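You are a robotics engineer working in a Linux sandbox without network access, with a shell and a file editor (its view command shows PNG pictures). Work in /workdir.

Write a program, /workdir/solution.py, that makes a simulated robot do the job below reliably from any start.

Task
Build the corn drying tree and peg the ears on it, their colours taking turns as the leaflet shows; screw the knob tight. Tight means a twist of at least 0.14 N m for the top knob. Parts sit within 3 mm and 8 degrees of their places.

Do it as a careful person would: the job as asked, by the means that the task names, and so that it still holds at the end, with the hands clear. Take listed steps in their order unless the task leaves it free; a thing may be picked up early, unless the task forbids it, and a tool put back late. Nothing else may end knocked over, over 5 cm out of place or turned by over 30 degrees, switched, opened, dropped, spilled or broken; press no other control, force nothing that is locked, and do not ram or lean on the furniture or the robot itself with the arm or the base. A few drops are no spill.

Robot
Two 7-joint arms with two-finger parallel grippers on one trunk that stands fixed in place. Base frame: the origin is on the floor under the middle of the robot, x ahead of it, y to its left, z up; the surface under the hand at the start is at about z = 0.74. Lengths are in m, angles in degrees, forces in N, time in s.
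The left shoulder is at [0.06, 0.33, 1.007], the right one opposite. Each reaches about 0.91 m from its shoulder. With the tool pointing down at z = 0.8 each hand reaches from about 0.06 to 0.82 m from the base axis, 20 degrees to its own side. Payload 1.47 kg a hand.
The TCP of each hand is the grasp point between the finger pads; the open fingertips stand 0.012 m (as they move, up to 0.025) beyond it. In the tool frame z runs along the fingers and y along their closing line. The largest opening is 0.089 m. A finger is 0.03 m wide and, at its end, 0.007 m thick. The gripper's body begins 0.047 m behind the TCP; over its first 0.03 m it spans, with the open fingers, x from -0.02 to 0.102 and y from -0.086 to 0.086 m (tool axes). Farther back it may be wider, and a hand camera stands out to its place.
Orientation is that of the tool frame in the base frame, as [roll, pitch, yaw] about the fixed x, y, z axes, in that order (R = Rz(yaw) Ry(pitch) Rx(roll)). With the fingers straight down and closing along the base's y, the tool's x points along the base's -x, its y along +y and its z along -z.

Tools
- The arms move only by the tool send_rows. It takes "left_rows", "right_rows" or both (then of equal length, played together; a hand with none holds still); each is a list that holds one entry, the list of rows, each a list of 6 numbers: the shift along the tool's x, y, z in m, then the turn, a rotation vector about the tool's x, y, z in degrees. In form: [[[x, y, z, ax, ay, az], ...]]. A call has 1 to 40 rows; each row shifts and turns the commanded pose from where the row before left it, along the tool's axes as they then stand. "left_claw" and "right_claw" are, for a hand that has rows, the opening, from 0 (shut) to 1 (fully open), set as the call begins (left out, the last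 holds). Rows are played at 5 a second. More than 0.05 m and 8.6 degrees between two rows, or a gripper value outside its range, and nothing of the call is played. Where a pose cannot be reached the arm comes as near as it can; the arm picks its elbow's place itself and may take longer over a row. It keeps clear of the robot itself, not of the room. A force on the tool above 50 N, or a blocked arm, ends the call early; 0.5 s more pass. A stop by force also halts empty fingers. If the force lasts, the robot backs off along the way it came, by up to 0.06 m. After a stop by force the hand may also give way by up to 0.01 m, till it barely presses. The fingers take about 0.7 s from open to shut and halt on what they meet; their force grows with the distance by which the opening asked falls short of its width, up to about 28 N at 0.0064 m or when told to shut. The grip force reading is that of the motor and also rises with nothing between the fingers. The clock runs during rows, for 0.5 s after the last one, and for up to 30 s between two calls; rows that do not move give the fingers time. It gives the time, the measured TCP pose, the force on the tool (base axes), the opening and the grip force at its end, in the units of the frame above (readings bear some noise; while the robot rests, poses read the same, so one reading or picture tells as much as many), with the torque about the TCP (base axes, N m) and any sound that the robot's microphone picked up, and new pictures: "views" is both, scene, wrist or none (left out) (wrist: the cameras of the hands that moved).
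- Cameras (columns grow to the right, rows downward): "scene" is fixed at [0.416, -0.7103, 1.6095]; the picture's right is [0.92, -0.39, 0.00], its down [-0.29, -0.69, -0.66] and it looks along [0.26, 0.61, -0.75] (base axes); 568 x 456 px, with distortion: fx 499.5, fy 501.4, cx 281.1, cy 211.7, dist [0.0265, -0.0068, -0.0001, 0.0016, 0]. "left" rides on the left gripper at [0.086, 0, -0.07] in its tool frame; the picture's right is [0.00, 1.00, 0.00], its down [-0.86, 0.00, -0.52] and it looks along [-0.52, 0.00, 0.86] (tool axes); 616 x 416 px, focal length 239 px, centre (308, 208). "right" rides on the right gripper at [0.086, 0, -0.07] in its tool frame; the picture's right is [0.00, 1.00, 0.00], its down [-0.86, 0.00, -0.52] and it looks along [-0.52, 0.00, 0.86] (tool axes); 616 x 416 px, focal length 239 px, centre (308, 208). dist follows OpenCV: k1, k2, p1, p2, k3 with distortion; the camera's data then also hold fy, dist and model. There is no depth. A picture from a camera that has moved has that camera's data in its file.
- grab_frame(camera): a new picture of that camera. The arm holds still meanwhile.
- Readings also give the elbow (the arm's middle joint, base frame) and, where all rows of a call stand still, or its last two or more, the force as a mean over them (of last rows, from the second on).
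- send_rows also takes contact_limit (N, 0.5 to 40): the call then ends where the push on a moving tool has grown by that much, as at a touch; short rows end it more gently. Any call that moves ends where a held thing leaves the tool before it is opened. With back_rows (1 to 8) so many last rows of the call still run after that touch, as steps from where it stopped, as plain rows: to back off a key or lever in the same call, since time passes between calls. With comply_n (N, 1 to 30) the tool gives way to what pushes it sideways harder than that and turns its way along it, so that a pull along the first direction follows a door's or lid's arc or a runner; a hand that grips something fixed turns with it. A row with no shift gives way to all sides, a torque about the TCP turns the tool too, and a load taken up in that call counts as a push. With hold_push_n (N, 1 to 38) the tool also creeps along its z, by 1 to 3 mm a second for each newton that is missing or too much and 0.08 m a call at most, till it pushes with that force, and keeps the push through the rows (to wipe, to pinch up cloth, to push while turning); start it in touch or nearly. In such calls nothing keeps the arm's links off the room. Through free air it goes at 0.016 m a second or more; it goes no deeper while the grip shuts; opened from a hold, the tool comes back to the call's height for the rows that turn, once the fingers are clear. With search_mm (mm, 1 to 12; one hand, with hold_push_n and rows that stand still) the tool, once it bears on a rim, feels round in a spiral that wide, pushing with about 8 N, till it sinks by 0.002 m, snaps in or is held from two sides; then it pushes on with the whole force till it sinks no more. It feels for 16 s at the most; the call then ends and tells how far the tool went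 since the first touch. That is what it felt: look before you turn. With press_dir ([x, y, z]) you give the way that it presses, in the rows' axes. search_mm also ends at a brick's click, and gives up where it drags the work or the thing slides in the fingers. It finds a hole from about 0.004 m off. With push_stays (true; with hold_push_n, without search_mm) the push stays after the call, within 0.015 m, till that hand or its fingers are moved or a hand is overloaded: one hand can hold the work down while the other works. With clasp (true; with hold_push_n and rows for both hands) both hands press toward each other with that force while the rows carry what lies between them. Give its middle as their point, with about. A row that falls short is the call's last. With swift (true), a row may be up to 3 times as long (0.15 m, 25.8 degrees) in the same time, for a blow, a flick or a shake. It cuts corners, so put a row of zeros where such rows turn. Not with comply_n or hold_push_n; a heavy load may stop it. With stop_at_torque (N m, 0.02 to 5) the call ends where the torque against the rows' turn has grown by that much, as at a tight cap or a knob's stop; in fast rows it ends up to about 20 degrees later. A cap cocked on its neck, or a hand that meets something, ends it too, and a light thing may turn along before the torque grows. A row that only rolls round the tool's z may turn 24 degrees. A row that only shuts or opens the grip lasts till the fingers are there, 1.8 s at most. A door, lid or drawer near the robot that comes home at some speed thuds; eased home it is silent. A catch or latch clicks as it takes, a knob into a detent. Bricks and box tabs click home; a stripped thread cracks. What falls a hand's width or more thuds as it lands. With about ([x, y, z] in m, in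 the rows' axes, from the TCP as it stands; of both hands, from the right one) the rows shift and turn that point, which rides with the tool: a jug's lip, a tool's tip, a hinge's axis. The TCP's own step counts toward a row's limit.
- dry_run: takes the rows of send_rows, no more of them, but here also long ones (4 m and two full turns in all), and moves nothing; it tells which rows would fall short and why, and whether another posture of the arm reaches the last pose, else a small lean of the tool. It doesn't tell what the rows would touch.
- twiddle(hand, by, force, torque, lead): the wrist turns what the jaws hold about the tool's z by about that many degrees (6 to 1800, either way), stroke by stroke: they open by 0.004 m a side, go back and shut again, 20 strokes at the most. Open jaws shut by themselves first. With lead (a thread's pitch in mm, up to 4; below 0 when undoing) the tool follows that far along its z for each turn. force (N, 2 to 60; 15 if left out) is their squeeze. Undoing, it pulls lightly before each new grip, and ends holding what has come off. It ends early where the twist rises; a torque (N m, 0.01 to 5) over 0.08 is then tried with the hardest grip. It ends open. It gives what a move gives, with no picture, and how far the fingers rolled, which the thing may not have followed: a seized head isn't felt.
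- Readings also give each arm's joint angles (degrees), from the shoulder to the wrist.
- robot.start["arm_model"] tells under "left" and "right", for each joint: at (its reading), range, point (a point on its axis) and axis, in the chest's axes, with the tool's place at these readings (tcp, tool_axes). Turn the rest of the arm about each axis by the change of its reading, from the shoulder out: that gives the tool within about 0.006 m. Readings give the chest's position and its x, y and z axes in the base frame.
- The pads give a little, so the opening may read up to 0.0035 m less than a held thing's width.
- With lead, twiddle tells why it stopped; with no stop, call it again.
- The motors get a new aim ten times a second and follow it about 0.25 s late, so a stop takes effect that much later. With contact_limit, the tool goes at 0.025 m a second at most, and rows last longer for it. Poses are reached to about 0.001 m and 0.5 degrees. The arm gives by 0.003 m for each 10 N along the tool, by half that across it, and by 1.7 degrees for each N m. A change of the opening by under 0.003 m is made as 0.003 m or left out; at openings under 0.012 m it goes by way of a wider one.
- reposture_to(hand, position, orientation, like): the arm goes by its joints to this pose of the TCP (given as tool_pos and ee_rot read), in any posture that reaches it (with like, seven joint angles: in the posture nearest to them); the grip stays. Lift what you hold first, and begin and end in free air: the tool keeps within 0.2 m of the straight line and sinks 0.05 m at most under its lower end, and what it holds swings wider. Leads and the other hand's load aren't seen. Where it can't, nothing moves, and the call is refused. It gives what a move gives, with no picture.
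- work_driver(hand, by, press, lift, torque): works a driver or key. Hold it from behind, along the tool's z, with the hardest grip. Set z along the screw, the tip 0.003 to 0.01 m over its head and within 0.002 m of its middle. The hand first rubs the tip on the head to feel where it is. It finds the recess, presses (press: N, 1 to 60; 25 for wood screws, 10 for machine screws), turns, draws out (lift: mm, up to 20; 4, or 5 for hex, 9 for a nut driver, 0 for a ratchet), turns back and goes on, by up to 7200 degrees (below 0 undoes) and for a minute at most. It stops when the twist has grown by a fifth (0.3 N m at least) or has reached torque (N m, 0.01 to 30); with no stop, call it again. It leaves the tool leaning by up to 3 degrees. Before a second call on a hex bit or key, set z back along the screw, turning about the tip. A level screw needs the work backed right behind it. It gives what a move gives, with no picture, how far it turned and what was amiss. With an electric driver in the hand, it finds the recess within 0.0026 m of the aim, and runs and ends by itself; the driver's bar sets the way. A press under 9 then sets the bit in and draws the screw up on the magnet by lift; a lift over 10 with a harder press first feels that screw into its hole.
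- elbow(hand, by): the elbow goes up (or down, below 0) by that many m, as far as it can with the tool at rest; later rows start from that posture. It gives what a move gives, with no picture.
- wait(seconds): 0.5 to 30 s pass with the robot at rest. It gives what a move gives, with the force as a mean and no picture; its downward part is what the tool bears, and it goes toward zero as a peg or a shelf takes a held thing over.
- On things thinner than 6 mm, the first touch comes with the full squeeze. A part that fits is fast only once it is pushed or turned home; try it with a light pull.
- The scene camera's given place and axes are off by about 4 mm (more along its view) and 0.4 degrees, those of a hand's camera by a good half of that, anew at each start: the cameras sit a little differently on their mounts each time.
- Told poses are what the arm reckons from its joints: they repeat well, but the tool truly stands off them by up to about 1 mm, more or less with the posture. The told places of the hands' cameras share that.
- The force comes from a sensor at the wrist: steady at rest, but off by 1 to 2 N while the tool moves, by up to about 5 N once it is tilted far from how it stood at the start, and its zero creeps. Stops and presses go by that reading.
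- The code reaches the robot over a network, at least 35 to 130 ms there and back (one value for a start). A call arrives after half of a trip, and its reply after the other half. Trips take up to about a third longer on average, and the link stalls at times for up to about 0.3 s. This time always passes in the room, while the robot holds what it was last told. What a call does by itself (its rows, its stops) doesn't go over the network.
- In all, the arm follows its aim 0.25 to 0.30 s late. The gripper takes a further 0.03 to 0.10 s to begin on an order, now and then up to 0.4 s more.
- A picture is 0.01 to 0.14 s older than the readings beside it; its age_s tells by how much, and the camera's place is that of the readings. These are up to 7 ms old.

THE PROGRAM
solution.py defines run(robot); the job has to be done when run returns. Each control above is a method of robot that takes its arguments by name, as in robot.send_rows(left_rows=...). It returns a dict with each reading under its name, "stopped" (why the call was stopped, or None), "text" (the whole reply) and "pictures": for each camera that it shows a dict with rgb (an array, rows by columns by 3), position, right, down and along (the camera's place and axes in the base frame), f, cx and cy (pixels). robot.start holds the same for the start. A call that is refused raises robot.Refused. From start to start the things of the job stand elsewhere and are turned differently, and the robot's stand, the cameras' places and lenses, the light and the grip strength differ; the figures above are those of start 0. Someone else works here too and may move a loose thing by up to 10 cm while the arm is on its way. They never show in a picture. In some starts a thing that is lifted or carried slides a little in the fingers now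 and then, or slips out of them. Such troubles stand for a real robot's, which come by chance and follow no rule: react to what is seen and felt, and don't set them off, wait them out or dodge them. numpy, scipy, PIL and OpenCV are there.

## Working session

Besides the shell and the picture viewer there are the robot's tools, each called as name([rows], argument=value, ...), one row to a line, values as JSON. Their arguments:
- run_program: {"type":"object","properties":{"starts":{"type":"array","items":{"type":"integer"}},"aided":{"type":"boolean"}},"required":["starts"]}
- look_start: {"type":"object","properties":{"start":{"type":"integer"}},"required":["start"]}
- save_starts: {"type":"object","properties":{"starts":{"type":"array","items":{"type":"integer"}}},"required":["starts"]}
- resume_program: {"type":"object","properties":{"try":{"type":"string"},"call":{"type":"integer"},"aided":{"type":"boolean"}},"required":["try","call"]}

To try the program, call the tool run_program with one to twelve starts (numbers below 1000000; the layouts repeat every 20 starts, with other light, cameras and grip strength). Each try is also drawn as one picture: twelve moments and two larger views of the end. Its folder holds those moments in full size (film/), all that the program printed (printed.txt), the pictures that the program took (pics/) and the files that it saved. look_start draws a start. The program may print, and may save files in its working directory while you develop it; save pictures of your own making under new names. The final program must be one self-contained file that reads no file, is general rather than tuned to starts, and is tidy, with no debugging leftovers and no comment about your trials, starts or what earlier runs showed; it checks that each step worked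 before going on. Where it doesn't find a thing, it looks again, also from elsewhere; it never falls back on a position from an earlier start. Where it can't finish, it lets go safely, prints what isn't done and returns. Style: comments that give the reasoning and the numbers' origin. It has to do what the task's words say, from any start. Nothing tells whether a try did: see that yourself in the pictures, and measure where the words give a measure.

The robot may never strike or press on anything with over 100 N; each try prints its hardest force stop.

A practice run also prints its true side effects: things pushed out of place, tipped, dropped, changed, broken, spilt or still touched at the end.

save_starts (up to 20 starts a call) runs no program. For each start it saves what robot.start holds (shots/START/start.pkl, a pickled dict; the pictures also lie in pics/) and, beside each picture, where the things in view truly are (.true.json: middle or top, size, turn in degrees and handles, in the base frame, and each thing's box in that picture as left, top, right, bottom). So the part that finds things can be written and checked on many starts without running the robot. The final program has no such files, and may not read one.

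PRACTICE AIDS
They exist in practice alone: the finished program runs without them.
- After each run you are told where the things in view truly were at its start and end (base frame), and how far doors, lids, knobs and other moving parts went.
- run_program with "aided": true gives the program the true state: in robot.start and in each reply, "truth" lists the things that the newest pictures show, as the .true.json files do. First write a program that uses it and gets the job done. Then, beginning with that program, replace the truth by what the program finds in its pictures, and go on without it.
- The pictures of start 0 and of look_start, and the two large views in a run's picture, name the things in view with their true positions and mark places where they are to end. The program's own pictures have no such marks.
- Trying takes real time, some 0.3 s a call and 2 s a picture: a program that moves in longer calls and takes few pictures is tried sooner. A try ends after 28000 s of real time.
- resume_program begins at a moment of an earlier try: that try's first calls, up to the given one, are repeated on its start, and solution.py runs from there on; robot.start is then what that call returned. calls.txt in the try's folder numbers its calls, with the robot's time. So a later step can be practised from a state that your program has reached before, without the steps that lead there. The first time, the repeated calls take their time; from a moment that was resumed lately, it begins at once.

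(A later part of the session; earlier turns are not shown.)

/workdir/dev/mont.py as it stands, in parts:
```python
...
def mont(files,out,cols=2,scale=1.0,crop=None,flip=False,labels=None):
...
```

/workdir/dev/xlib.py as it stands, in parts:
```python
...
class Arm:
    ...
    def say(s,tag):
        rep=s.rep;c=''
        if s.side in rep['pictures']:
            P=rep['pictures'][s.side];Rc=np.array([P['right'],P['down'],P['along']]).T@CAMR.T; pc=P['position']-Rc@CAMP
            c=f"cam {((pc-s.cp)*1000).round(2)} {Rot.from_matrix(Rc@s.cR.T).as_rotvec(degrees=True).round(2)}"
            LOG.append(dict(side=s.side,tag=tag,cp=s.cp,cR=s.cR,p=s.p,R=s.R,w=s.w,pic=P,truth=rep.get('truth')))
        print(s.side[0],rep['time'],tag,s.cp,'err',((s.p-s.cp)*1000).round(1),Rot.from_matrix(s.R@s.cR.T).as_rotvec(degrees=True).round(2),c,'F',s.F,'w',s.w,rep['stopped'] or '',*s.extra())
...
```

```bash
cd /workdir; head -55 runs/003_start0/printed.txt | cut -c1-280; python3 - <<'E'
import sys,pickle; sys.path.insert(0,'/workdir/dev')
from mont import mont
L=pickle.load(open('/workdir/runs/003_start0/log.pkl','rb'))
K=[(i,l) for i,l in enumerate(L) if l['tag'] not in('fing',)]
mont([l['pic']['rgb'] for i,l in K],'/workdir/v/a.png',4,0.62,labels=[f"{i} {l['tag']}" for i,l in K])
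E
```

```text
l 2.0  [0.45 0.4  1.05] err [-0.6  0.4  0.2] [-0.1  -0.02  0.3 ]  F [0.1 0.  0. ] w 0.0888 
r 4.6 wheel [ 0.5228 -0.3482  0.8505] err [0.  0.2 0.1] [ 0.07 -0.27 -0.1 ] cam [-0.3  -0.67  0.25] [ 0.09 -0.25 -0.06] F [0.  0.  0.2] w 0.0888 
[  43.5   11.6  -46.6  127.8   12.2   44.5 -161.2]
r 7.1 wheel [ 0.538  -0.3394  0.8505] err [-0.5  0.2 -0.3] [ 0.1 -0.2 -0.2] cam [-0.96 -0.75 -0.37] [ 0.04 -0.19 -0.2 ] F [-0.1 -0.2  0.1] w 0.0888 
[  53.    18.4  -56.2  124.2   21.1   47.1 -106.2]
r 9.5 wheel [ 0.5532 -0.3482  0.8505] err [ 0.2 -0.1 -0.2] [0.22 0.01 0.1 ] cam [-0.55 -0.72 -0.25] [0.16 0.06 0.09] F [ 0.2 -0.1 -0.1] w 0.0888 
[ 56.7  27.6 -63.4 119.3  31.9  52.2 -54.8]
r 11.5 wheel [ 0.503  -0.357   0.8458] err [-0.1  0.  -0.4] [ 0.17 -0.    0.  ] cam [-0.72 -0.6  -0.34] [0.18 0.04 0.04] F [ 0.2 -0.1  0. ] w 0.0888 
[ 107.7    1.7 -100.9  151.5   61.9   -2.1  -55.1]
r 13.4 wheel [ 0.5422 -0.3594  0.8997] err [-0.3  0.1  0. ] [ 0.  -0.   0.1] cam [-0.9  -0.65  0.02] [-0.   -0.03  0.17] F [ 0.1  0.  -0.3] w 0.0888 
[ 87.1  33.  -92.  131.4  40.4  42.3  -0.1]
r 15.8 wheel [ 0.538  -0.3746  0.8505] err [-0.3  0.4 -0.8] [ 0.1 -0.  -0.1] cam [-0.75 -0.4  -0.78] [ 0.08 -0.01 -0.09] F [0.4 0.2 0.1] w 0.0888 
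[ 66.2  44.9 -81.1 120.4  51.5  63.1  49.1]
r 18.3 wheel [ 0.5228 -0.3658  0.8505] err [ 0.2  0.1 -0.4] [-0.14  0.04 -0.1 ] cam [-0.23 -0.64 -0.32] [-0.1   0.04 -0.1 ] F [0.2 0.2 0. ] w 0.0888 
[ 71.4  54.3 -88.  122.7  59.5  70.1 104.9]
r 20.7  [ 0.5 -0.3  1. ] err [-0.3 -0.6 -0.1] [ 0.2 -0.2  0.1]  F [0.  0.1 0.2] w 0.0888 
r 22.9 foot [ 0.616  -0.1259  0.9776] err [-0.6  0.1 -0.5] [ 0.2 -0.1 -0. ] cam [-0.95 -0.64 -0.44] [ 0.18 -0.07  0.02] F [0.1 0.1 0. ] w 0.0888 
[ 68.9  49.3 -78.2  81.1  48.2  86.9  83.3]
r 26.1 foot [ 0.6439 -0.098   0.9776] err [-0.3  0.   0.7] [-0.   0.1  0.1] cam [-1.14 -0.67  0.82] [-0.05  0.16  0.14] F [ 0.  -0.2  0.3] w 0.0888 
[ 56.6  46.2 -60.6  68.4  39.1  85.8   2.2]
r 27.7 foot [ 0.5916 -0.098   0.9784] err [-0.3 -0.3  0.3] [0.18 0.1  0.18] cam [-0.79 -0.88  0.09] [0.13 0.17 0.13] F [-0.1  0.1 -0.2] w 0.0888 
[100.6  33.2 -83.8 114.1  35.5  41.8   2.2]
r 31.0 foot [ 0.616  -0.0701  0.9776] err [-1.  -0.1  0.1] [-0.   0.1  0. ] cam [-1.2  -0.71  0.07] [-0.06  0.1   0.01] F [ 0.1 -0.1  0.1] w 0.0888 
[ 56.8  36.5 -47.3  75.5  26.5  79.2 -79.6]
r 32.8  [ 0.42 -0.1   0.97] err [-0.2 -0.4  0.5] [ 0.   0.  -0.1]  F [ 0.1 -0.1  0.2] w 0.0888 
r 34.2 parts [ 0.447  -0.0721  0.8676] err [-0.3  0.4  0.6] [0.  0.1 0. ] cam [-1.29 -0.62  0.78] [-0.07  0.09 -0.05] F [ 0.  -0.2  0.2] w 0.0888 
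[ 88.1  11.6 -55.8 126.1  12.9  48.1 -65.8]
r 37.5 parts [ 0.4749 -0.1     0.8676] err [ 0.2 -0.5  0.5] [ 0.2 -0.1  0. ] cam [-0.55 -1.42  0.36] [ 0.19 -0.07 -0.03] F [ 0.  -0.1  0.3] w 0.0888 
[ 96.3  23.3 -71.4 123.3  28.5  52.3   8.2]
r 38.9 parts [ 0.4336 -0.04    0.7991] err [-0.7 -0.4 -0.1] [ 0.2 -0.1  0.1] cam [-1.45 -1.18  0.01] [ 0.18 -0.03  0.07] F [-0.2 -0.1  0.2] w 0.0888 
[ 96.3  30.8 -60.1 125.6  39.2  44.9  10.1]
r 40.5 parts [ 0.4151 -0.04    0.7988] err [-0.3 -0.2  0.2] [ 0.09 -0.1  -0.06] cam [-1.28 -0.65  0.23] [ 0.01 -0.02 -0.02] F [0.  0.1 0.1] w 0.0888 
[119.   31.9 -66.2 143.8  41.7  11.2  19.7]
r 42.2 parts [ 0.4749 -0.04    0.8676] err [-0.2 -0.1  0.7] [-0.1 -0.1 -0. ] cam [-0.92 -0.92  0.75] [-0.12 -0.02  0.04] F [-0.2 -0.1  0. ] w 0.0888 
[ 94.1  29.1 -65.4 115.5  32.1  56.   12.4]
r 45.4 parts [ 0.447  -0.0879  0.8676] err [-0.3 -0.3 -0.1] [ 0.  -0.2  0.1] cam [-0.83 -0.71 -0.09] [-0.04 -0.16  0.15] F [ 0.  -0.1  0. ] w 0.0888 
[110.7  41.5 -87.1 125.1  48.   62.6  87.4]
r 47.0  [ 0.42 -0.1   1.  ] err [-0.4 -0.6  0.3] [ 0.  -0.2  0.2]  F [ 0.  -0.1  0. ] w 0.0888 
r 50.3  [ 0.42 -0.4   1.  ] err [-0.5 -0.7 -0.1] [-0.   0.1  0.1]  F [0. 0. 0.] w 0.0888 
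r 53.8 fing [ 0.62 -0.3   1.  ] err [-0.4 -0.6  0.3] [ 0.03 -0.2   0.19] cam [-0.53 -1.39  0.28] [ 0.03 -0.15  0.23] F [-0.3  0.5  0. ] w 0.0888 
r 55.0 fing [ 0.62 -0.3   1.  ] err [-0.5 -0.7  0.4] [ 0.03 -0.2   0.19] cam [-0.63 -1.4   0.29] [ 0.03 -0.15  0.23] F [-0.2  0.6  0. ] w 0.0667 
r 56.3 fing [ 0.62 -0.3   1.  ] err [-0.5 -0.7  0.4] [ 0.07 -0.2   0.29] cam [-0.63 -1.4   0.29] [ 0.03 -0.15  0.23] F [-0.3  0.5  0. ] w 0.044 
r 57.5 fing [ 0.62 -0.3   1.  ] err [-0.5 -0.7  0.4] [ 0.07 -0.2   0.29] cam [-0.52 -1.4   0.29] [ 0.03 -0.16  0.22] F [-0.2  0.6  0. ] w 0.0267 
r 58.9 fing [ 0.62 -0.3   1.  ] err [-0.5 -0.7  0.4] [ 0.07 -0.2   0.29] cam [-0.63 -1.4   0.29] [ 0.03 -0.15  0.22] F [-0.2  0.6 -0.1] w 0.0 
r 60.6 fing [ 0.62 -0.3   1.  ] err [-0.5 -0.7  0.4] [ 0.07 -0.2   0.29] cam [-0.52 -1.49  0.29] [ 0.04 -0.16  0.22] F [-0.3  0.5  0. ] w 0.0888 
l 62.8 ears [0.5558 0.236  0.8876] err [-0.2 -0.7 -0.6] [ 0.  0. -0.] cam [-0.09 -0.57 -0.59] [ 0.04 -0.01  0.01] F [ 0.2 -0.2  0.1] w 0.0888 
[  33.1   12.7  -23.5  116.1    6.3   52.3 -143.7]
l 65.2 ears [0.58   0.2221 0.8876] err [-0.5 -0.8  0.2] [-0.1  0.1 -0. ] cam [-0.41 -0.75  0.57] [-0.07  0.17  0.01] F [-0.2  0.   0.3] w 0.0888 
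[ 40.2  18.8 -31.1 109.5  11.8  55.  -86.4]
l 67.7 ears [0.6042 0.236  0.8876] err [ 0.5 -0.8  0.1] [-0.  0. -0.] cam [ 0.69 -0.79  0.16] [-0.02  0.07  0.03] F [-0.1 -0.2  0.3] w 0.0888 
[ 44.5  25.3 -39.8 103.6  18.9  57.9 -32.8]
l 69.7 ears [0.5454 0.25   0.8858] err [-0.1 -0.4  0.3] [0.  0.  0.1] cam [ 0.48 -0.43  0.47] [-0.03  0.04  0.1 ] F [0.3 0.5 0.2] w 0.0888 
[ 59.4  -1.6 -53.1 144.8 -34.2   7.6  38.9]
l 71.6 ears [0.589  0.2552 0.9389] err [ 0.5 -0.6  0.4] [-0.1   0.17 -0.1 ] cam [ 1.11 -0.48  0.61] [-0.1   0.23 -0.1 ] F [0.2 0.  0.2] w 0.0888 
[ 58.4   9.6 -49.1 117.7  -3.2  44.7  42.4]
```

View /workdir/v/a.png

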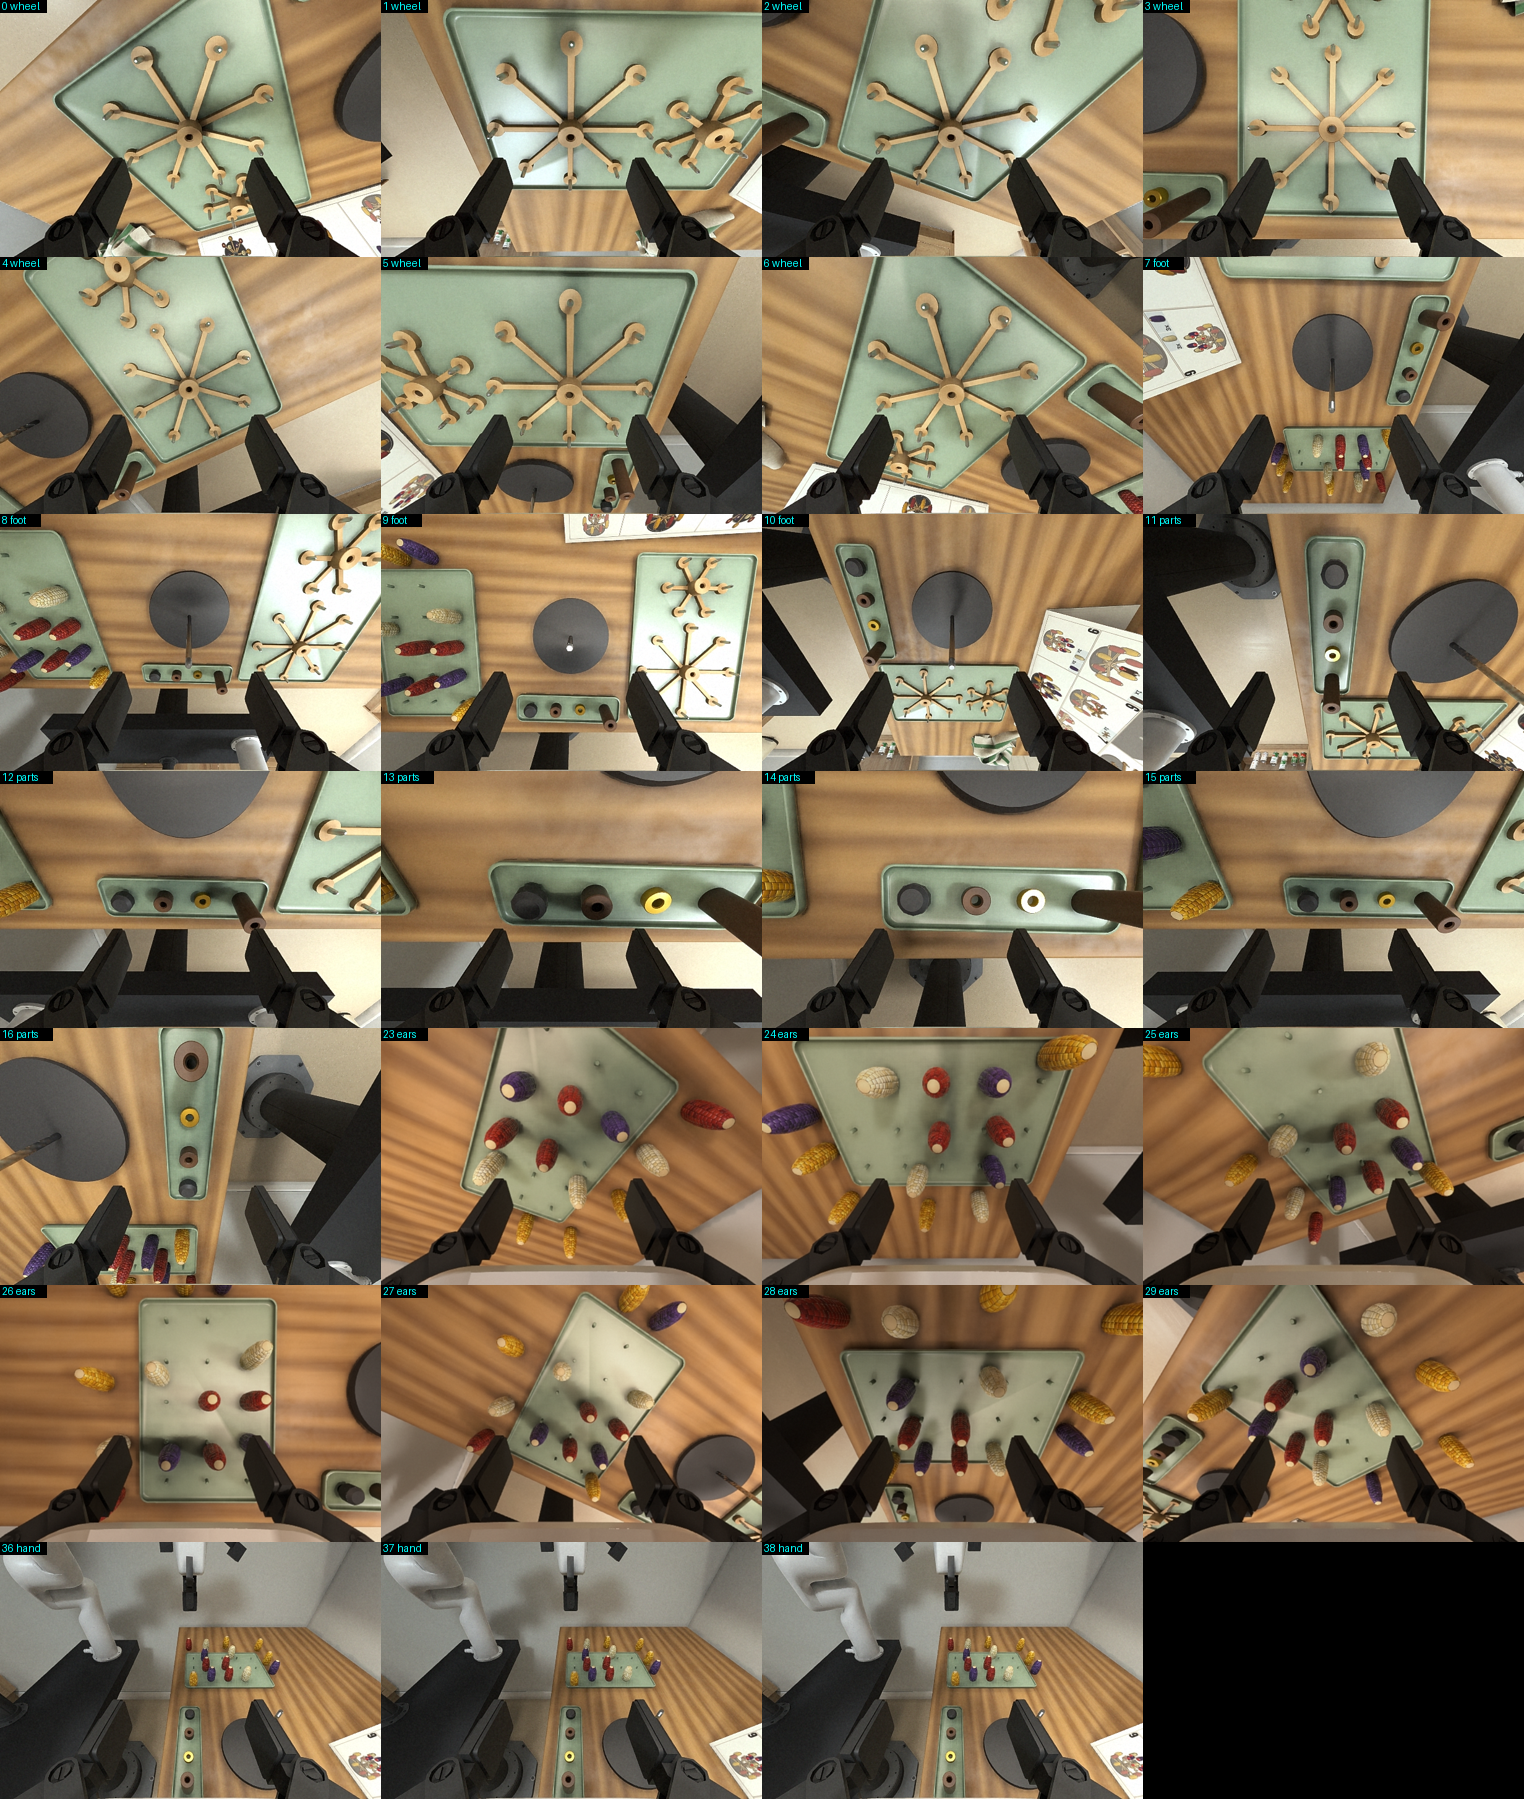

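```bash
cd /workdir && cat > dev/vlib.py <<'E'
import numpy as np, cv2, pickle
from scipy.spatial.transform import Rotation as Rot
from scipy.optimize import least_squares
np.set_printoptions(precision=4,suppress=True,linewidth=200)
CAMP=np.array([0.0858,0,-0.0707]); CAMR=np.array([[0,1,0],[-0.856,0,-0.517],[-0.517,0,0.856]]).T
def toolpose(P):
    A=Rot.from_matrix(np.array([P['right'],P['down'],P['along']]).T@CAMR.T).as_matrix(); return np.array(P['position'])-A@CAMP,A
class V:
    def __init__(s,rgb,p,R):
        s.rgb=rgb;s.p=p;s.R=R;s.set(np.zeros(6))
        s.im=cv2.GaussianBlur(rgb.astype(np.float32),(0,0),0.7)
    def set(s,c):
        s.c=s.p+s.R@(CAMP+c[:3]*1e-3); s.A=s.R@Rot.from_rotvec(c[3:6],degrees=True).as_matrix()@CAMR; s.f=239.2*(1+(c[6]/100 if len(c)>6 else 0))
    def proj(s,X):
        q=(np.asarray(X)-s.c)@s.A; return q[...,:2]/q[...,2:]*s.f+np.array([307.5,207.5])
    def ray(s,uv):
        uv=np.asarray(uv,float);return np.concatenate([(uv-[307.5,207.5])/s.f,np.ones(uv.shape[:-1]+(1,))],-1)@s.A.T
    def on(s,uv,z,ax=2):
        d=s.ray(uv);return s.c+d*((z-s.c[ax])/d[...,ax:ax+1])
    def edges(s,uv,n,reach):
        t=np.arange(-reach-1,reach+1.01,0.25);P=(uv[:,None]+n[:,None]*t[None,:,None]).astype(np.float32)
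        I=cv2.remap(s.im,P[...,0],P[...,1],cv2.INTER_CUBIC,borderMode=cv2.BORDER_REPLICATE)
        g=np.linalg.norm(I[:,6:]-I[:,:-6],axis=2);t=t[3:-3]
        k=np.argmax((g*np.exp(-0.5*(t/reach)**2))[:,1:-1],1)+1;i=np.arange(len(k))
        for _ in range(4):
            k=np.clip(k+(g[i,k+1]>g[i,k]).astype(int)-(g[i,k-1]>g[i,k]),1,len(t)-2)
        a,b,c=g[i,k-1],g[i,k],g[i,k+1]
        d=t[k]+0.25*np.clip(0.5*(a-c)/np.minimum(a-2*b+c,-1e-6),-1,1)
        ok=(uv>3).all(1)&(uv<[612,412]).all(1)&(b>=a)&(b>=c)
        return d,np.minimum(b/15,1)*ok
def normals(v,X,T):
    uv=v.proj(X);t=v.proj(X+1e-4*T)-uv;t/=np.linalg.norm(t,axis=1,keepdims=True);return uv,np.c_[t[:,1],-t[:,0]]
def circle(c,r,n=32,a0=0,a1=360):
    a=np.radians(np.linspace(a0,a1,n,endpoint=a1-a0<360));return np.array(c)+r*np.c_[np.cos(a),np.sin(a),0*a],np.c_[-np.sin(a),np.cos(a),0*a]
def seg(a,b,n):
    a=np.array(a,float);b=np.array(b,float);return a+(b-a)*np.linspace(0,1,n)[:,None],np.tile((b-a)/np.linalg.norm(b-a),(n,1))
def cat(L):return np.vstack([l[0] for l in L]),np.vstack([l[1] for l in L])
def fit(views,model,x,reaches=(5,3,2,1.5,1.5),prior=None):
    # model(x,i,view)->(X,T), may set the view
    for r in reaches:
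        D=[]
        for i,v in enumerate(views):
            uv,n=normals(v,*model(x,i,v));d,w=v.edges(uv,n,r);D.append((uv+n*d[:,None],n,w))
        def res(x):
            o=[]
            for i,v in enumerate(views):
                X=model(x,i,v)[0];q,n,w=D[i];o.append(((v.proj(X)-q)*n).sum(1)*w)
            if prior:o.append(prior(x))
            return np.concatenate(o)
        s=least_squares(res,x,loss='cauchy',f_scale=r/5,diff_step=None,x_scale='jac',max_nfev=15);x=s.x
    return x,np.median(np.abs(s.fun[s.fun!=0]))
def draw(v,X,S=3,crop=None,col=(0,255,255)):
    im=cv2.resize(v.rgb,None,fx=S,fy=S,interpolation=cv2.INTER_CUBIC)
    for u in (v.proj(X)+0.5)*S-0.5:
        if np.abs(u).max()<1e4: cv2.circle(im,(int(u[0]*16),int(u[1]*16)),14,col,-1,cv2.LINE_AA,4)
    if crop is not None:
        u=v.proj(crop[0]);x0=int(np.clip(u[0]-crop[1],0,616-2*crop[1]));y0=int(np.clip(u[1]-crop[1],0,416-2*crop[1]));im=im[y0*S:(y0+2*crop[1])*S,x0*S:(x0+2*crop[1])*S]
    return im
E
cat > dev/m1.py <<'E'
import sys; sys.path.insert(0,'/workdir/dev')
from vlib import *
L=pickle.load(open('/workdir/runs/003_start0/log.pkl','rb'))
def wheel(x,y,yaw,R,hp,rp,ws,hh,rh,n=8):
    o=[circle([0,0,hh],rh,40)]
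    for k in range(n):
        M=Rot.from_euler('z',yaw+360/n*k,degrees=True).as_matrix()
        for X,T in [circle([R,0,hp],rp,24,-150,150),seg([25,ws,hp],[R-14,ws,hp],10),seg([25,-ws,hp],[R-14,-ws,hp],10)]:o.append((X@M.T,T@M.T))
    X,T=cat(o);return (X+[x,y,744])*1e-3,T
if __name__=='__main__':
  for mode in('cam','tool','cmd','camf'):
    vs=[V(l['pic']['rgb'],*(toolpose(l['pic']) if mode[:3]=='cam' else (l['p'],l['R']) if mode=='tool' else (l['cp'],l['cR']))) for l in L[:7]]
    def model(x,i,v):
        v.set(x[9:]);return wheel(*x[:9])
    x,e=fit(vs,model,np.array([538,-357,-1,98,8,11,4,28,15,0,0,0,0,0,0.]+[0]*(mode=='camf')),(6,4,3,2,1.5,1.5))
    print(mode,x.round(2),e)
    if mode=='cam':
        x0=x
        for v in vs:
            y,e=fit([v],lambda y,i,v:(lambda W:(W[0]+y[:3]*1e-3,W[1]))(model(np.r_[x0[:2],x0[2]+y[3],x0[3:]],i,v)),np.zeros(4),(2,1.5));print('   ',y.round(2),round(e,2))
        cv2.imwrite('/workdir/v/a.png',draw(vs[2],model(x,0,vs[2])[0],2)[...,::-1])
E
python3 dev/m1.py
```

```text
cam [ 537.85 -357.05   -1.27   97.97    8.41   10.94    3.65   26.18   15.74   -0.64    2.14    3.43   -0.1    -0.02    0.41] 0.19798043184560926
    [ 0.01  0.01  0.09 -0.02] 0.19
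    [ 0.06 -0.01 -0.02  0.02] 0.16
    [-0.02  0.07  0.16 -0.01] 0.18
    [0.02 0.04 0.34 0.03] 0.25
    [-0.05 -0.03  0.03 -0.  ] 0.15
    [ 0.09  0.02 -0.25  0.  ] 0.21
    [-0.    0.03 -0.14 -0.  ] 0.23
tool [ 538.36 -356.29   -1.29   98.08    8.33   10.95    3.67   26.21   15.76   -0.82    2.07    3.21   -0.11    0.03    0.42] 0.2024673836935607
cmd [ 538.3  -356.5    -1.04   97.57    8.97   10.88    3.6    26.86   15.61   -1.13    1.63    3.91   -0.1    -0.06    0.17] 0.3208634725391938
camf [ 537.85 -357.05   -1.28   97.24    8.23   10.87    3.63   25.89   15.63   -0.63    2.16    3.93   -0.09   -0.08    0.42    0.69] 0.19605861160752
```

View /workdir/v/a.png

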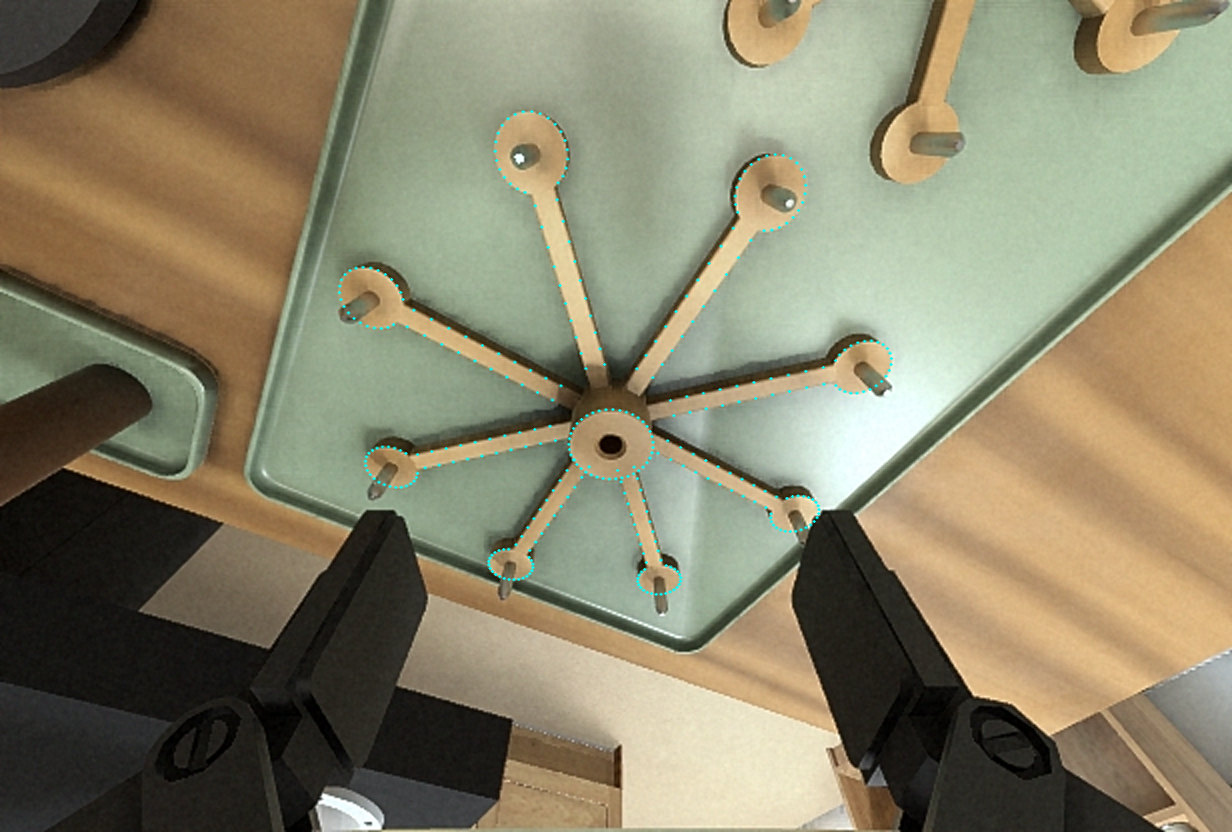

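```bash
cd /workdir && cat >> dev/vlib.py <<'E'
def limb(v,base,prof,axis=(0,0,1),n=4):
    # side silhouette lines of a body of revolution, prof=[(z,r)...]
    a=np.array(axis,float);d=v.c-base;h=d@a;u=d-h*a;D=np.linalg.norm(u);u/=D;w=np.cross(a,u);o=[]
    for (z0,r0),(z1,r1) in zip(prof[:-1],prof[1:]):
        k=(r1-r0)/(z1-z0);c=np.clip((r0+k*(h-z0))/D,-1,1);s=np.sqrt(1-c*c)
        for sg in(1,-1):
            e=c*u+sg*s*w;A=base+z0*a+r0*e;B=base+z1*a+r1*e
            o.append(seg(A+(B-A)/2/n,B-(B-A)/2/n,n) if n>1 else (((A+B)/2)[None],((B-A)/np.linalg.norm(B-A))[None]))
    return cat(o)
def near(v,c,r,n=12,half=70,far=False):
    a=np.degrees(np.arctan2(*(v.c-c)[1::-1]))+180*far;return circle(c,r,n,a-half,a+half)
E
cat > dev/m2.py <<'E'
import sys; sys.path.insert(0,'/workdir/dev')
from m1 import *
from mont import mont
C=np.array([-0.64,2.14,3.43,-0.1,-0.02,0.41])
def mk(I):
    vs=[V(L[i]['pic']['rgb'],*toolpose(L[i]['pic'])) for i in I]
    for v in vs:v.set(C)
    return vs
ims=[]
m=lambda *a:np.array(a)*1e-3
def go(name,I,model,x0,re=(5,3,2,1.5),show=(0,),half=50):
    vs=mk(I);x,e=fit(vs,model,np.array(x0,float),re);print(name,x.round(2),round(e,2))
    for k in show:
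        X=model(x,k,vs[k])[0];ims.append(cv2.resize(draw(vs[k],X,4,(X.mean(0),half)),(400,400)))
    return x
go('small',[1,4,5,9],lambda x,i,v:wheel(*x,n=6),[720,-360,29,58,8,11,3.6,26,16],half=90)
def foot(x,i,v):return cat([circle(m(x[0],x[1],x[2]),x[3]*1e-3,80),limb(v,m(x[0],x[1],0),[(0.76,x[4]*1e-3),(0.91,x[4]*1e-3)],n=20),circle(m(x[0],x[1],x[5]),x[6]*1e-3,12)])
go('foot',[7,8,9,10],foot,[616,-98,750,85,4,914,2.5],show=(0,3),half=110)
def ring(x,i,v):
    return cat([circle(m(*x[:3]),x[3]*1e-3,32),near(v,m(x[0],x[1],x[5]),x[3]*1e-3),near(v,m(x[0],x[1],x[2]-1),x[4]*1e-3,12,150,True)])
go('short',[11,12,13,14,15,16],ring,[448,-64,764,13,4.5,744],show=(2,))
go('washer',[11,12,13,14,15,16],ring,[446.5,-120,752,11,4.5,744],show=(2,))
def knob(x,i,v):
    return cat([circle(m(*x[:3]),x[3]*1e-3,32),near(v,m(x[0],x[1],x[5]),x[4]*1e-3),circle(m(x[0],x[1],x[6]),x[4]*1e-3)])
go('knob',[11,12,13,14,15,16],knob,[449,-7,766,10,15,750,762],show=(0,2,3))
mont(ims,'/workdir/v/a.png',4)
# finger outline, back-projected
l=L[17];v=V(l['pic']['rgb'],np.zeros(3),np.eye(3));v.set(C)
o=[]
for i in (17,18,19,20,21):
    g=np.clip(255*(L[i]['pic']['rgb']/255.)**0.5,0,255).astype(np.uint8);o.append(g)
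S=6;x0,y0=370,240
im=cv2.resize(o[0][y0:416,x0:616],None,fx=S,fy=S,interpolation=cv2.INTER_CUBIC)
for x in range(x0,616,10):
    cv2.line(im,(int((x-x0+.5)*S),0),(int((x-x0+.5)*S),2000),(0,160,255),1);cv2.putText(im,str(x),((x-x0)*S+5,12),0,0.4,(255,0,0))
for y in range(y0,416,10):
    cv2.line(im,(0,int((y-y0+.5)*S)),(2000,int((y-y0+.5)*S)),(0,160,255),1);cv2.putText(im,str(y),(0,(y-y0)*S),0,0.4,(255,0,0))
cv2.imwrite('/workdir/v/b.png',im[...,::-1])
E
python3 dev/m2.py
```

```text
small [ 719.58 -361.05   28.7    57.88    8.23   10.89    3.69   25.93   15.89] 0.31
foot [615.44 -98.41 747.59  84.88   3.88 914.17   3.21] 0.28
short [447.14 -64.4  764.24  12.83   4.7  745.57] 0.33
washer [ 445.33 -120.27  754.84   11.38    5.09  744.09] 0.31
knob [449.02  -7.43 769.19  10.02  14.35 752.48 764.61] 0.31
```

View /workdir/v/a.png

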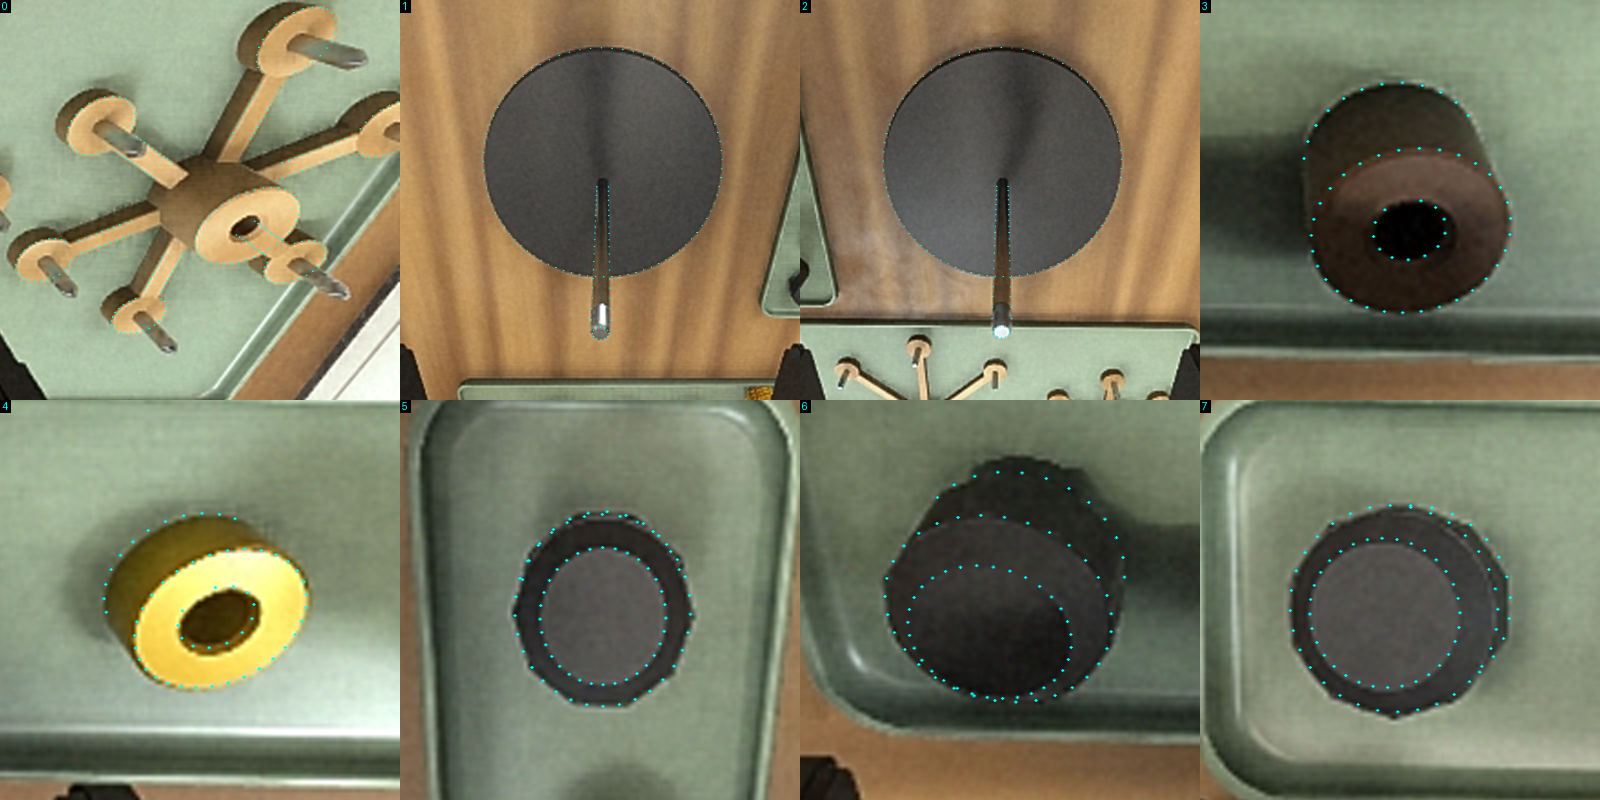

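View /workdir/v/b.png

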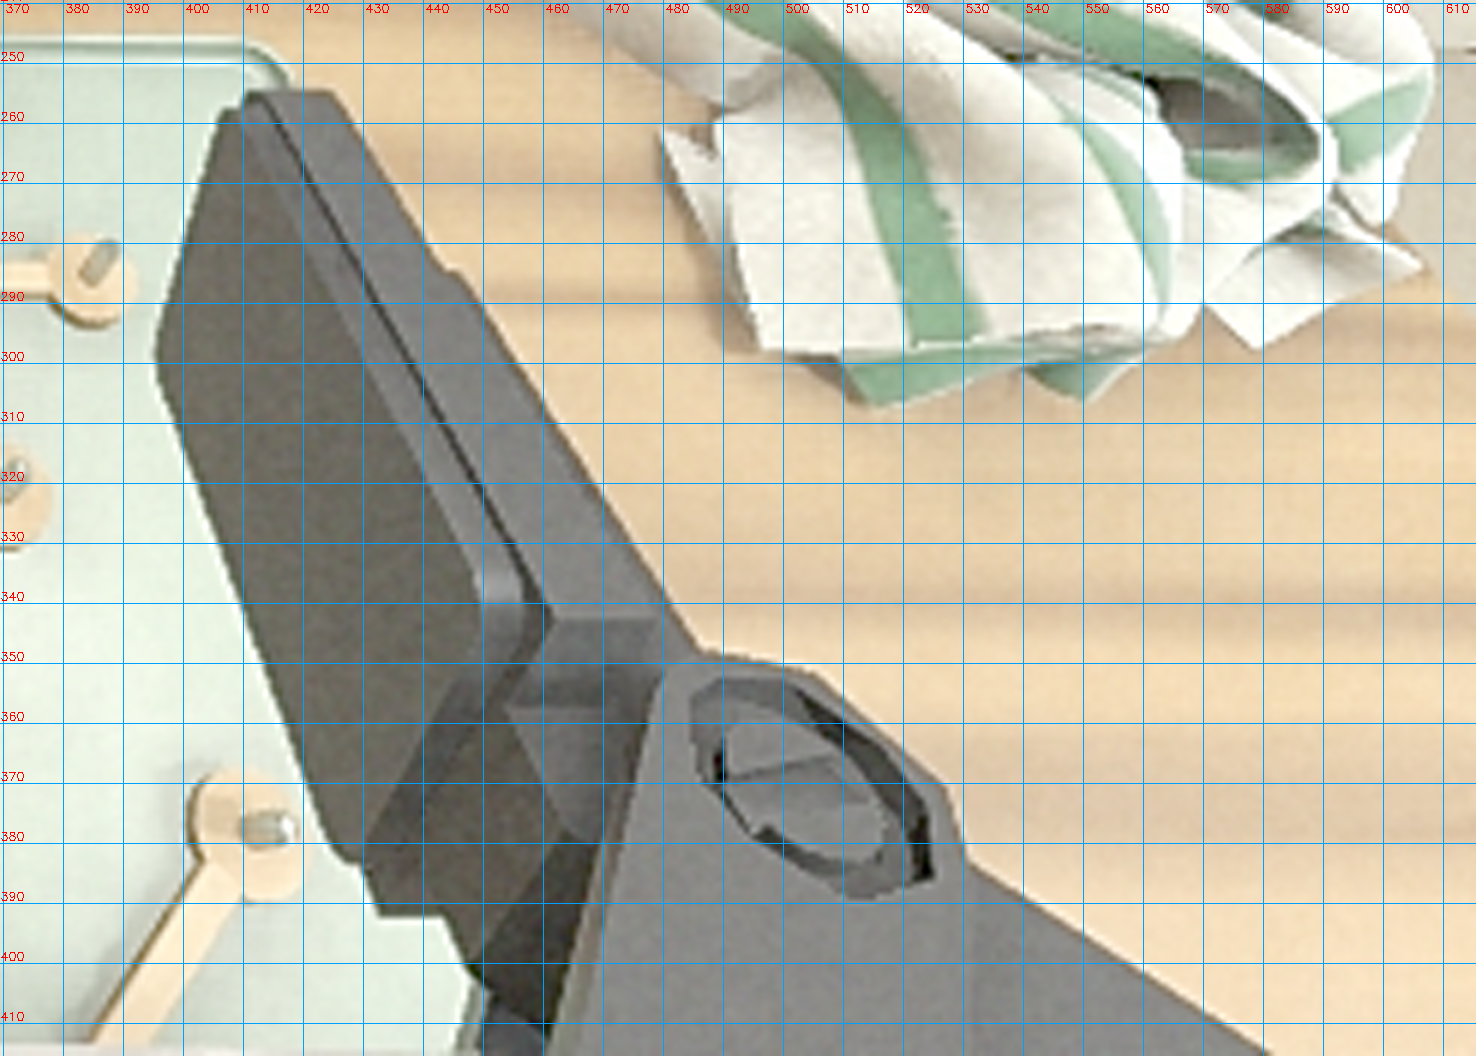

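```bash
cd /workdir && cat > dev/m3.py <<'E'
import sys; sys.path.insert(0,'/workdir/dev')
from m1 import *
from mont import mont
C=np.array([-0.64,2.14,3.43,-0.1,-0.02,0.41])
v=V(L[17]['pic']['rgb'],np.zeros(3),np.eye(3));v.set(C)
print(v.on([(406,258),(395.5,297),(395.5,302),(424,381),(448,335),(450,345)],0.0444,1)*1000)
print(v.on([(411,254.7),(425,254.7),(443,284),(447,286),(486,347),(461,342)],0.016,0)*1000)
print(v.on([(486,347.7),(505,351.5),(527,370),(531,383),(580,414),(464,414)],0.0185,0)*1000)
def fing(x,w=44.4,dz=0):
    zt,xf,xn,zt2,y1,y2,y3,y4=x[:8];o=[]
    for s in(1,-1):
        for a,b,n in [((11,w,zt),(-11,w,zt),14),((xf,w,8),(xf,w,-22),20),((xn,w+2.5,zt2),(xn,w+6,zt2),8),((xn,w+y1,11),(xn,w+y2,-1),12),((xn,w+y3,-7),(xn,w+y4,-24),16)]:
            o.append(seg(np.array(a)*[1,s,1],np.array(b)*[1,s,1],n))
    X,T=cat(o);return (X+[0,0,dz])*1e-3,T
if __name__=='__main__':
    vs=[V(L[i]['pic']['rgb'],np.zeros(3),np.eye(3)) for i in (0,1,2,3,4,6,17,22)]
    for v in vs:v.set(C)
    x,e=fit(vs,lambda x,i,v:fing(np.r_[x[:2],16,x[2:7]]),np.array([12,-15,13,7,7,7.5,7.5]),(4,3,2,1.5));print(x,e)
    xf=np.r_[x[:2],16,x[2:7]]
    def mod(c,i,v):v.set(c);return fing(xf)
    for v in vs:
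        c,e=fit([v],mod,C.copy(),(3,2,1.5),prior=lambda c:c[3:]/0.25*0.3);print(c.round(2),round(e,2))
    def mod3(c,i,v):v.set(np.r_[c,C[3:]]);return fing(xf)
    print(fit(vs,mod3,C[:3].copy(),(3,2,1.5)))
    for i,dz in zip((18,19,20),(5,9.5,11.5)):
        v=V(L[i]['pic']['rgb'],np.zeros(3),np.eye(3));v.set(C)
        print(L[i]['w']*500,fit([v],lambda x,i,v:fing(xf,*x),np.array([L[i]['w']*500,dz]),(5,3,2,1.5)))
    vs[-1].set(C)
    cv2.imwrite('/workdir/v/a.png',draw(vs[-1],fing(xf)[0],3)[700:,300:1600,::-1])
E
python3 dev/m3.py
```

```text
[[ 12.5761  44.4      9.9716]
 [-12.6343  44.4      9.7458]
 [-14.7571  44.4      8.5178]
 [-15.3987  44.4    -25.0067]
 [ 14.0983  44.4    -25.1802]
 [ 12.5016  44.4    -27.3076]]
[[ 16.      45.1946   8.2852]
 [ 16.      51.0375   8.2291]
 [ 16.      51.0281  -7.3002]
 [ 16.      52.0212  -8.2193]
 [ 16.      52.2243 -29.8488]
 [ 16.      45.9591 -28.3955]]
[[ 18.5     50.2944 -31.3882]
 [ 18.5     54.7294 -32.4141]
 [ 18.5     57.063  -36.9449]
 [ 18.5     55.7852 -39.8012]
 [ 18.5     61.7696 -45.7966]
 [ 18.5     36.294  -45.6927]]
[ 10.1855 -14.4564  12.4704   6.6494   6.8731   7.6556   7.7655] 0.24172258841213906
[-0.49  1.    3.53 -0.22 -0.08 -0.15] 0.12
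[-0.52  0.74  3.6  -0.29 -0.06 -0.25] 0.13
[-0.54  1.04  3.44 -0.2  -0.05 -0.14] 0.13
[-0.61  1.15  3.47 -0.17 -0.02 -0.11] 0.11
[-0.5   0.9   3.58 -0.22 -0.12 -0.22] 0.13
[-0.59  0.61  3.4  -0.32  0.01 -0.3 ] 0.14
[-0.72  1.4   3.39 -0.15  0.08  0.01] 0.12
[-0.63  1.12  3.12 -0.17  0.08 -0.12] 0.14
(array([-0.6319,  2.2015,  3.4261]), np.float64(0.21548654932640832))
33.349999999999994 (array([33.4405,  7.1237]), np.float64(0.22954775960107204))
22.0 (array([22.0144, 12.141 ]), np.float64(0.29398041780887346))
13.350000000000001 (array([13.5368, 12.6958]), np.float64(0.1895982957649255))
```

View /workdir/v/a.png

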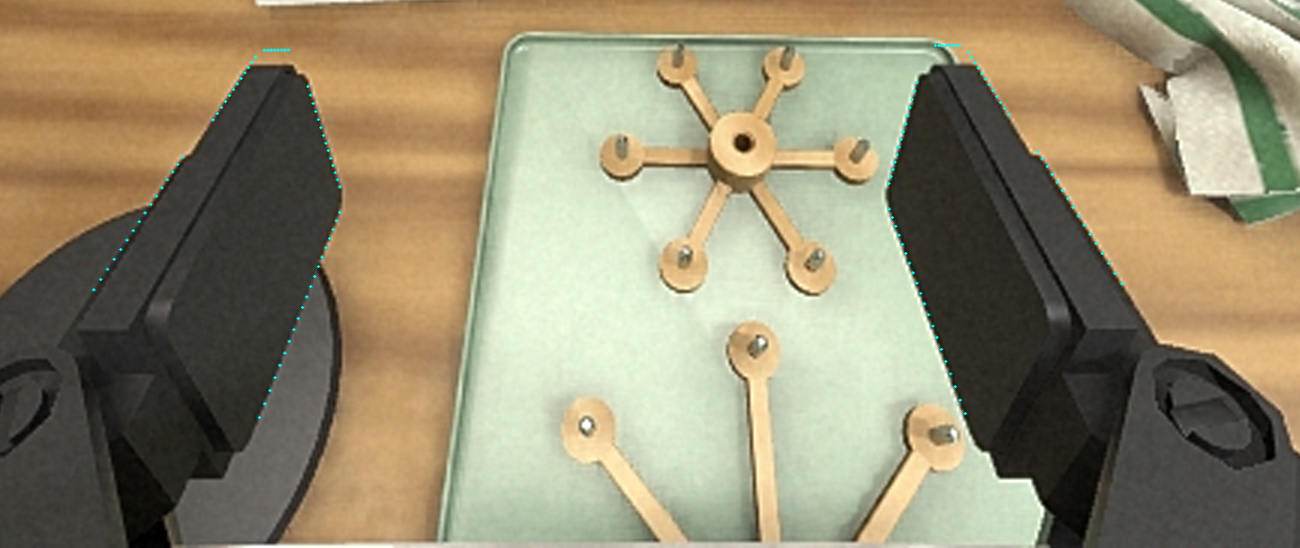

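```bash
cd /workdir && cat > dev/m4.py <<'E'
import sys; sys.path.insert(0,'/workdir/dev')
from m1 import *
from mont import mont
m=lambda *a:np.array(a)*1e-3
def fing(x,w=44.4,dz=0):
    zt,xf,zt2,y1,y3=x[:5];o=[];xn=15
    for s in(1,-1):
        for a,b,n in [((11,w,zt),(-11,w,zt),14),((xf,w,6),(xf,w,-22),20),((xn,w+2.5,zt2),(xn,w+6,zt2),8),((xn,w+y1,7),(xn,w+y1,-4),12),((xn,w+y3,-10),(xn,w+y3,-26),16)]:
            o.append(seg(np.array(a)*[1,s,1],np.array(b)*[1,s,1],n))
    X,T=cat(o);return (X+[0,0,dz])*1e-3,T
if __name__=='__main__':
    vs=[V(l['pic']['rgb'],*toolpose(l['pic'])) for l in L[:18]]
    def ring(x,v,z,r):return circle(m(x[0],x[1],z),r*1e-3,32)
    def model(x,i,v):
        v.set(x[:6]);X,T=fing(x[6:11]);o=[(v.p+X@v.R.T,T@v.R.T)]
        if i<7 or i in(8,9,10,17):o.append(wheel(*x[11:14],98,8,10.95,3.62,26,15.8))
        if i in(1,4,5,9,17):o.append(wheel(*x[14:17],58,8,10.95,3.62,26,15.8,6))
        if i in(7,8,9,10,11,16):o+=[near(v,m(*x[17:19],748),0.085,50,110,True),limb(v,m(*x[17:19],0),[(0.76,0.0039),(0.91,0.0039)],n=20)]
        if 11<=i<=16:o+=[ring(x[19:21],v,764,12.8),ring(x[21:23],v,754,x[23])]
        return cat(o)
    x,e=fit(vs,model,np.array([-0.6,1.5,3.4,-0.1,0,0.1, 10.2,-14.5,9.4,7.3,8.3, 537.9,-357,-1,719.6,-360.5,29,615.5,-98.3,447.3,-64.3,445.5,-120.3,11]),(3,2,1.5,1.5));print(x.round(2),e)
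    xf=x[6:11];np.save('/workdir/dev/xf.npy',xf)
    def mod(c,i,v):v.set(c);return fing(xf)
    def mod3(c,i,v):v.set(np.r_[c,0,0,0]);return fing(xf)
    A=[]
    for s in range(20):
        d=pickle.load(open(f'/workdir/shots/{s}/start.pkl','rb'))
        for c in('left','right'):
            v=V(d['pictures'][c]['rgb'],np.zeros(3),np.eye(3))
            g=np.log(v.im.max(2)+20);X,T=fing(xf);uv,n=normals(v,X,T);best=(-1,None)
            for t in np.mgrid[-6:6.1:1,-6:6.1:1,-6:6.1:1].reshape(3,-1).T:
                u=v.proj(X-t*1e-3);a=np.clip((u+2*n).round().astype(int),0,[615,415]);b=np.clip((u-2*n).round().astype(int),0,[615,415])
                sc=np.abs(g[a[:,1],a[:,0]]-g[b[:,1],b[:,0]]).clip(0,1).mean()
                if sc>best[0]:best=(sc,t)
            c3,e3=fit([v],mod3,best[1],(3,2));c6,e=fit([v],mod,np.r_[c3,0,0,0],(2,1.5),prior=lambda c:c[3:]/0.25*0.3)
            A.append(np.r_[c3,e3,c6,e,best[0]])
    A=np.array(A);print(A[:8].round(2));print(A.mean(0).round(2));print(A.std(0).round(2));print(np.abs(A).max(0).round(2),A[:,-1].min())
E
python3 dev/m4.py
```

```text
[  -0.23    1.61    3.87   -0.04   -0.13    0.05   10.43  -14.28   10.53    7.76    8.7   537.85 -357.06   -0.9   719.78 -359.96   29.12  615.43  -98.42  447.31  -64.25  445.73 -120.29   11.45] 0.1921819117221732
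[[-3.2   2.24 -0.62  0.17 -2.06  0.89  0.66 -0.47 -0.92 -0.38  0.2   0.9 ]
 [-0.37  1.57  3.71  0.15 -0.29  0.89  3.81 -0.24 -0.07 -0.22  0.08  0.91]
 [-1.01  0.24 -0.05  0.2  -0.65  0.08  0.78 -0.32 -0.33  0.1   0.09  0.93]
 [-2.23  0.57  5.66  0.27 -1.86  0.3   6.26 -0.11 -0.38 -0.09  0.26  0.83]
 [-0.66 -0.79 -0.71  0.14 -0.59 -0.93 -0.59 -0.01 -0.07 -0.06  0.13  0.83]
 [-1.17  1.15  0.5   0.16 -1.01  1.01  0.71 -0.08 -0.15 -0.02  0.16  0.92]
 [ 3.41 -1.95 -4.7   0.16  3.16 -1.38 -5.09  0.22  0.23  0.14  0.12  0.94]
 [-1.13  0.93 -0.6   0.18 -0.98  0.4  -0.32 -0.26 -0.15 -0.12  0.18  0.96]]
[-0.2   0.03  0.2   0.2  -0.12 -0.04  0.27 -0.04 -0.07 -0.01  0.16  0.91]
[1.93 1.22 2.26 0.07 1.54 0.67 2.63 0.22 0.41 0.22 0.06 0.04]
[3.9  2.98 5.66 0.41 3.29 1.43 6.26 0.53 1.   0.58 0.3  0.98] 0.7952533960342407
```

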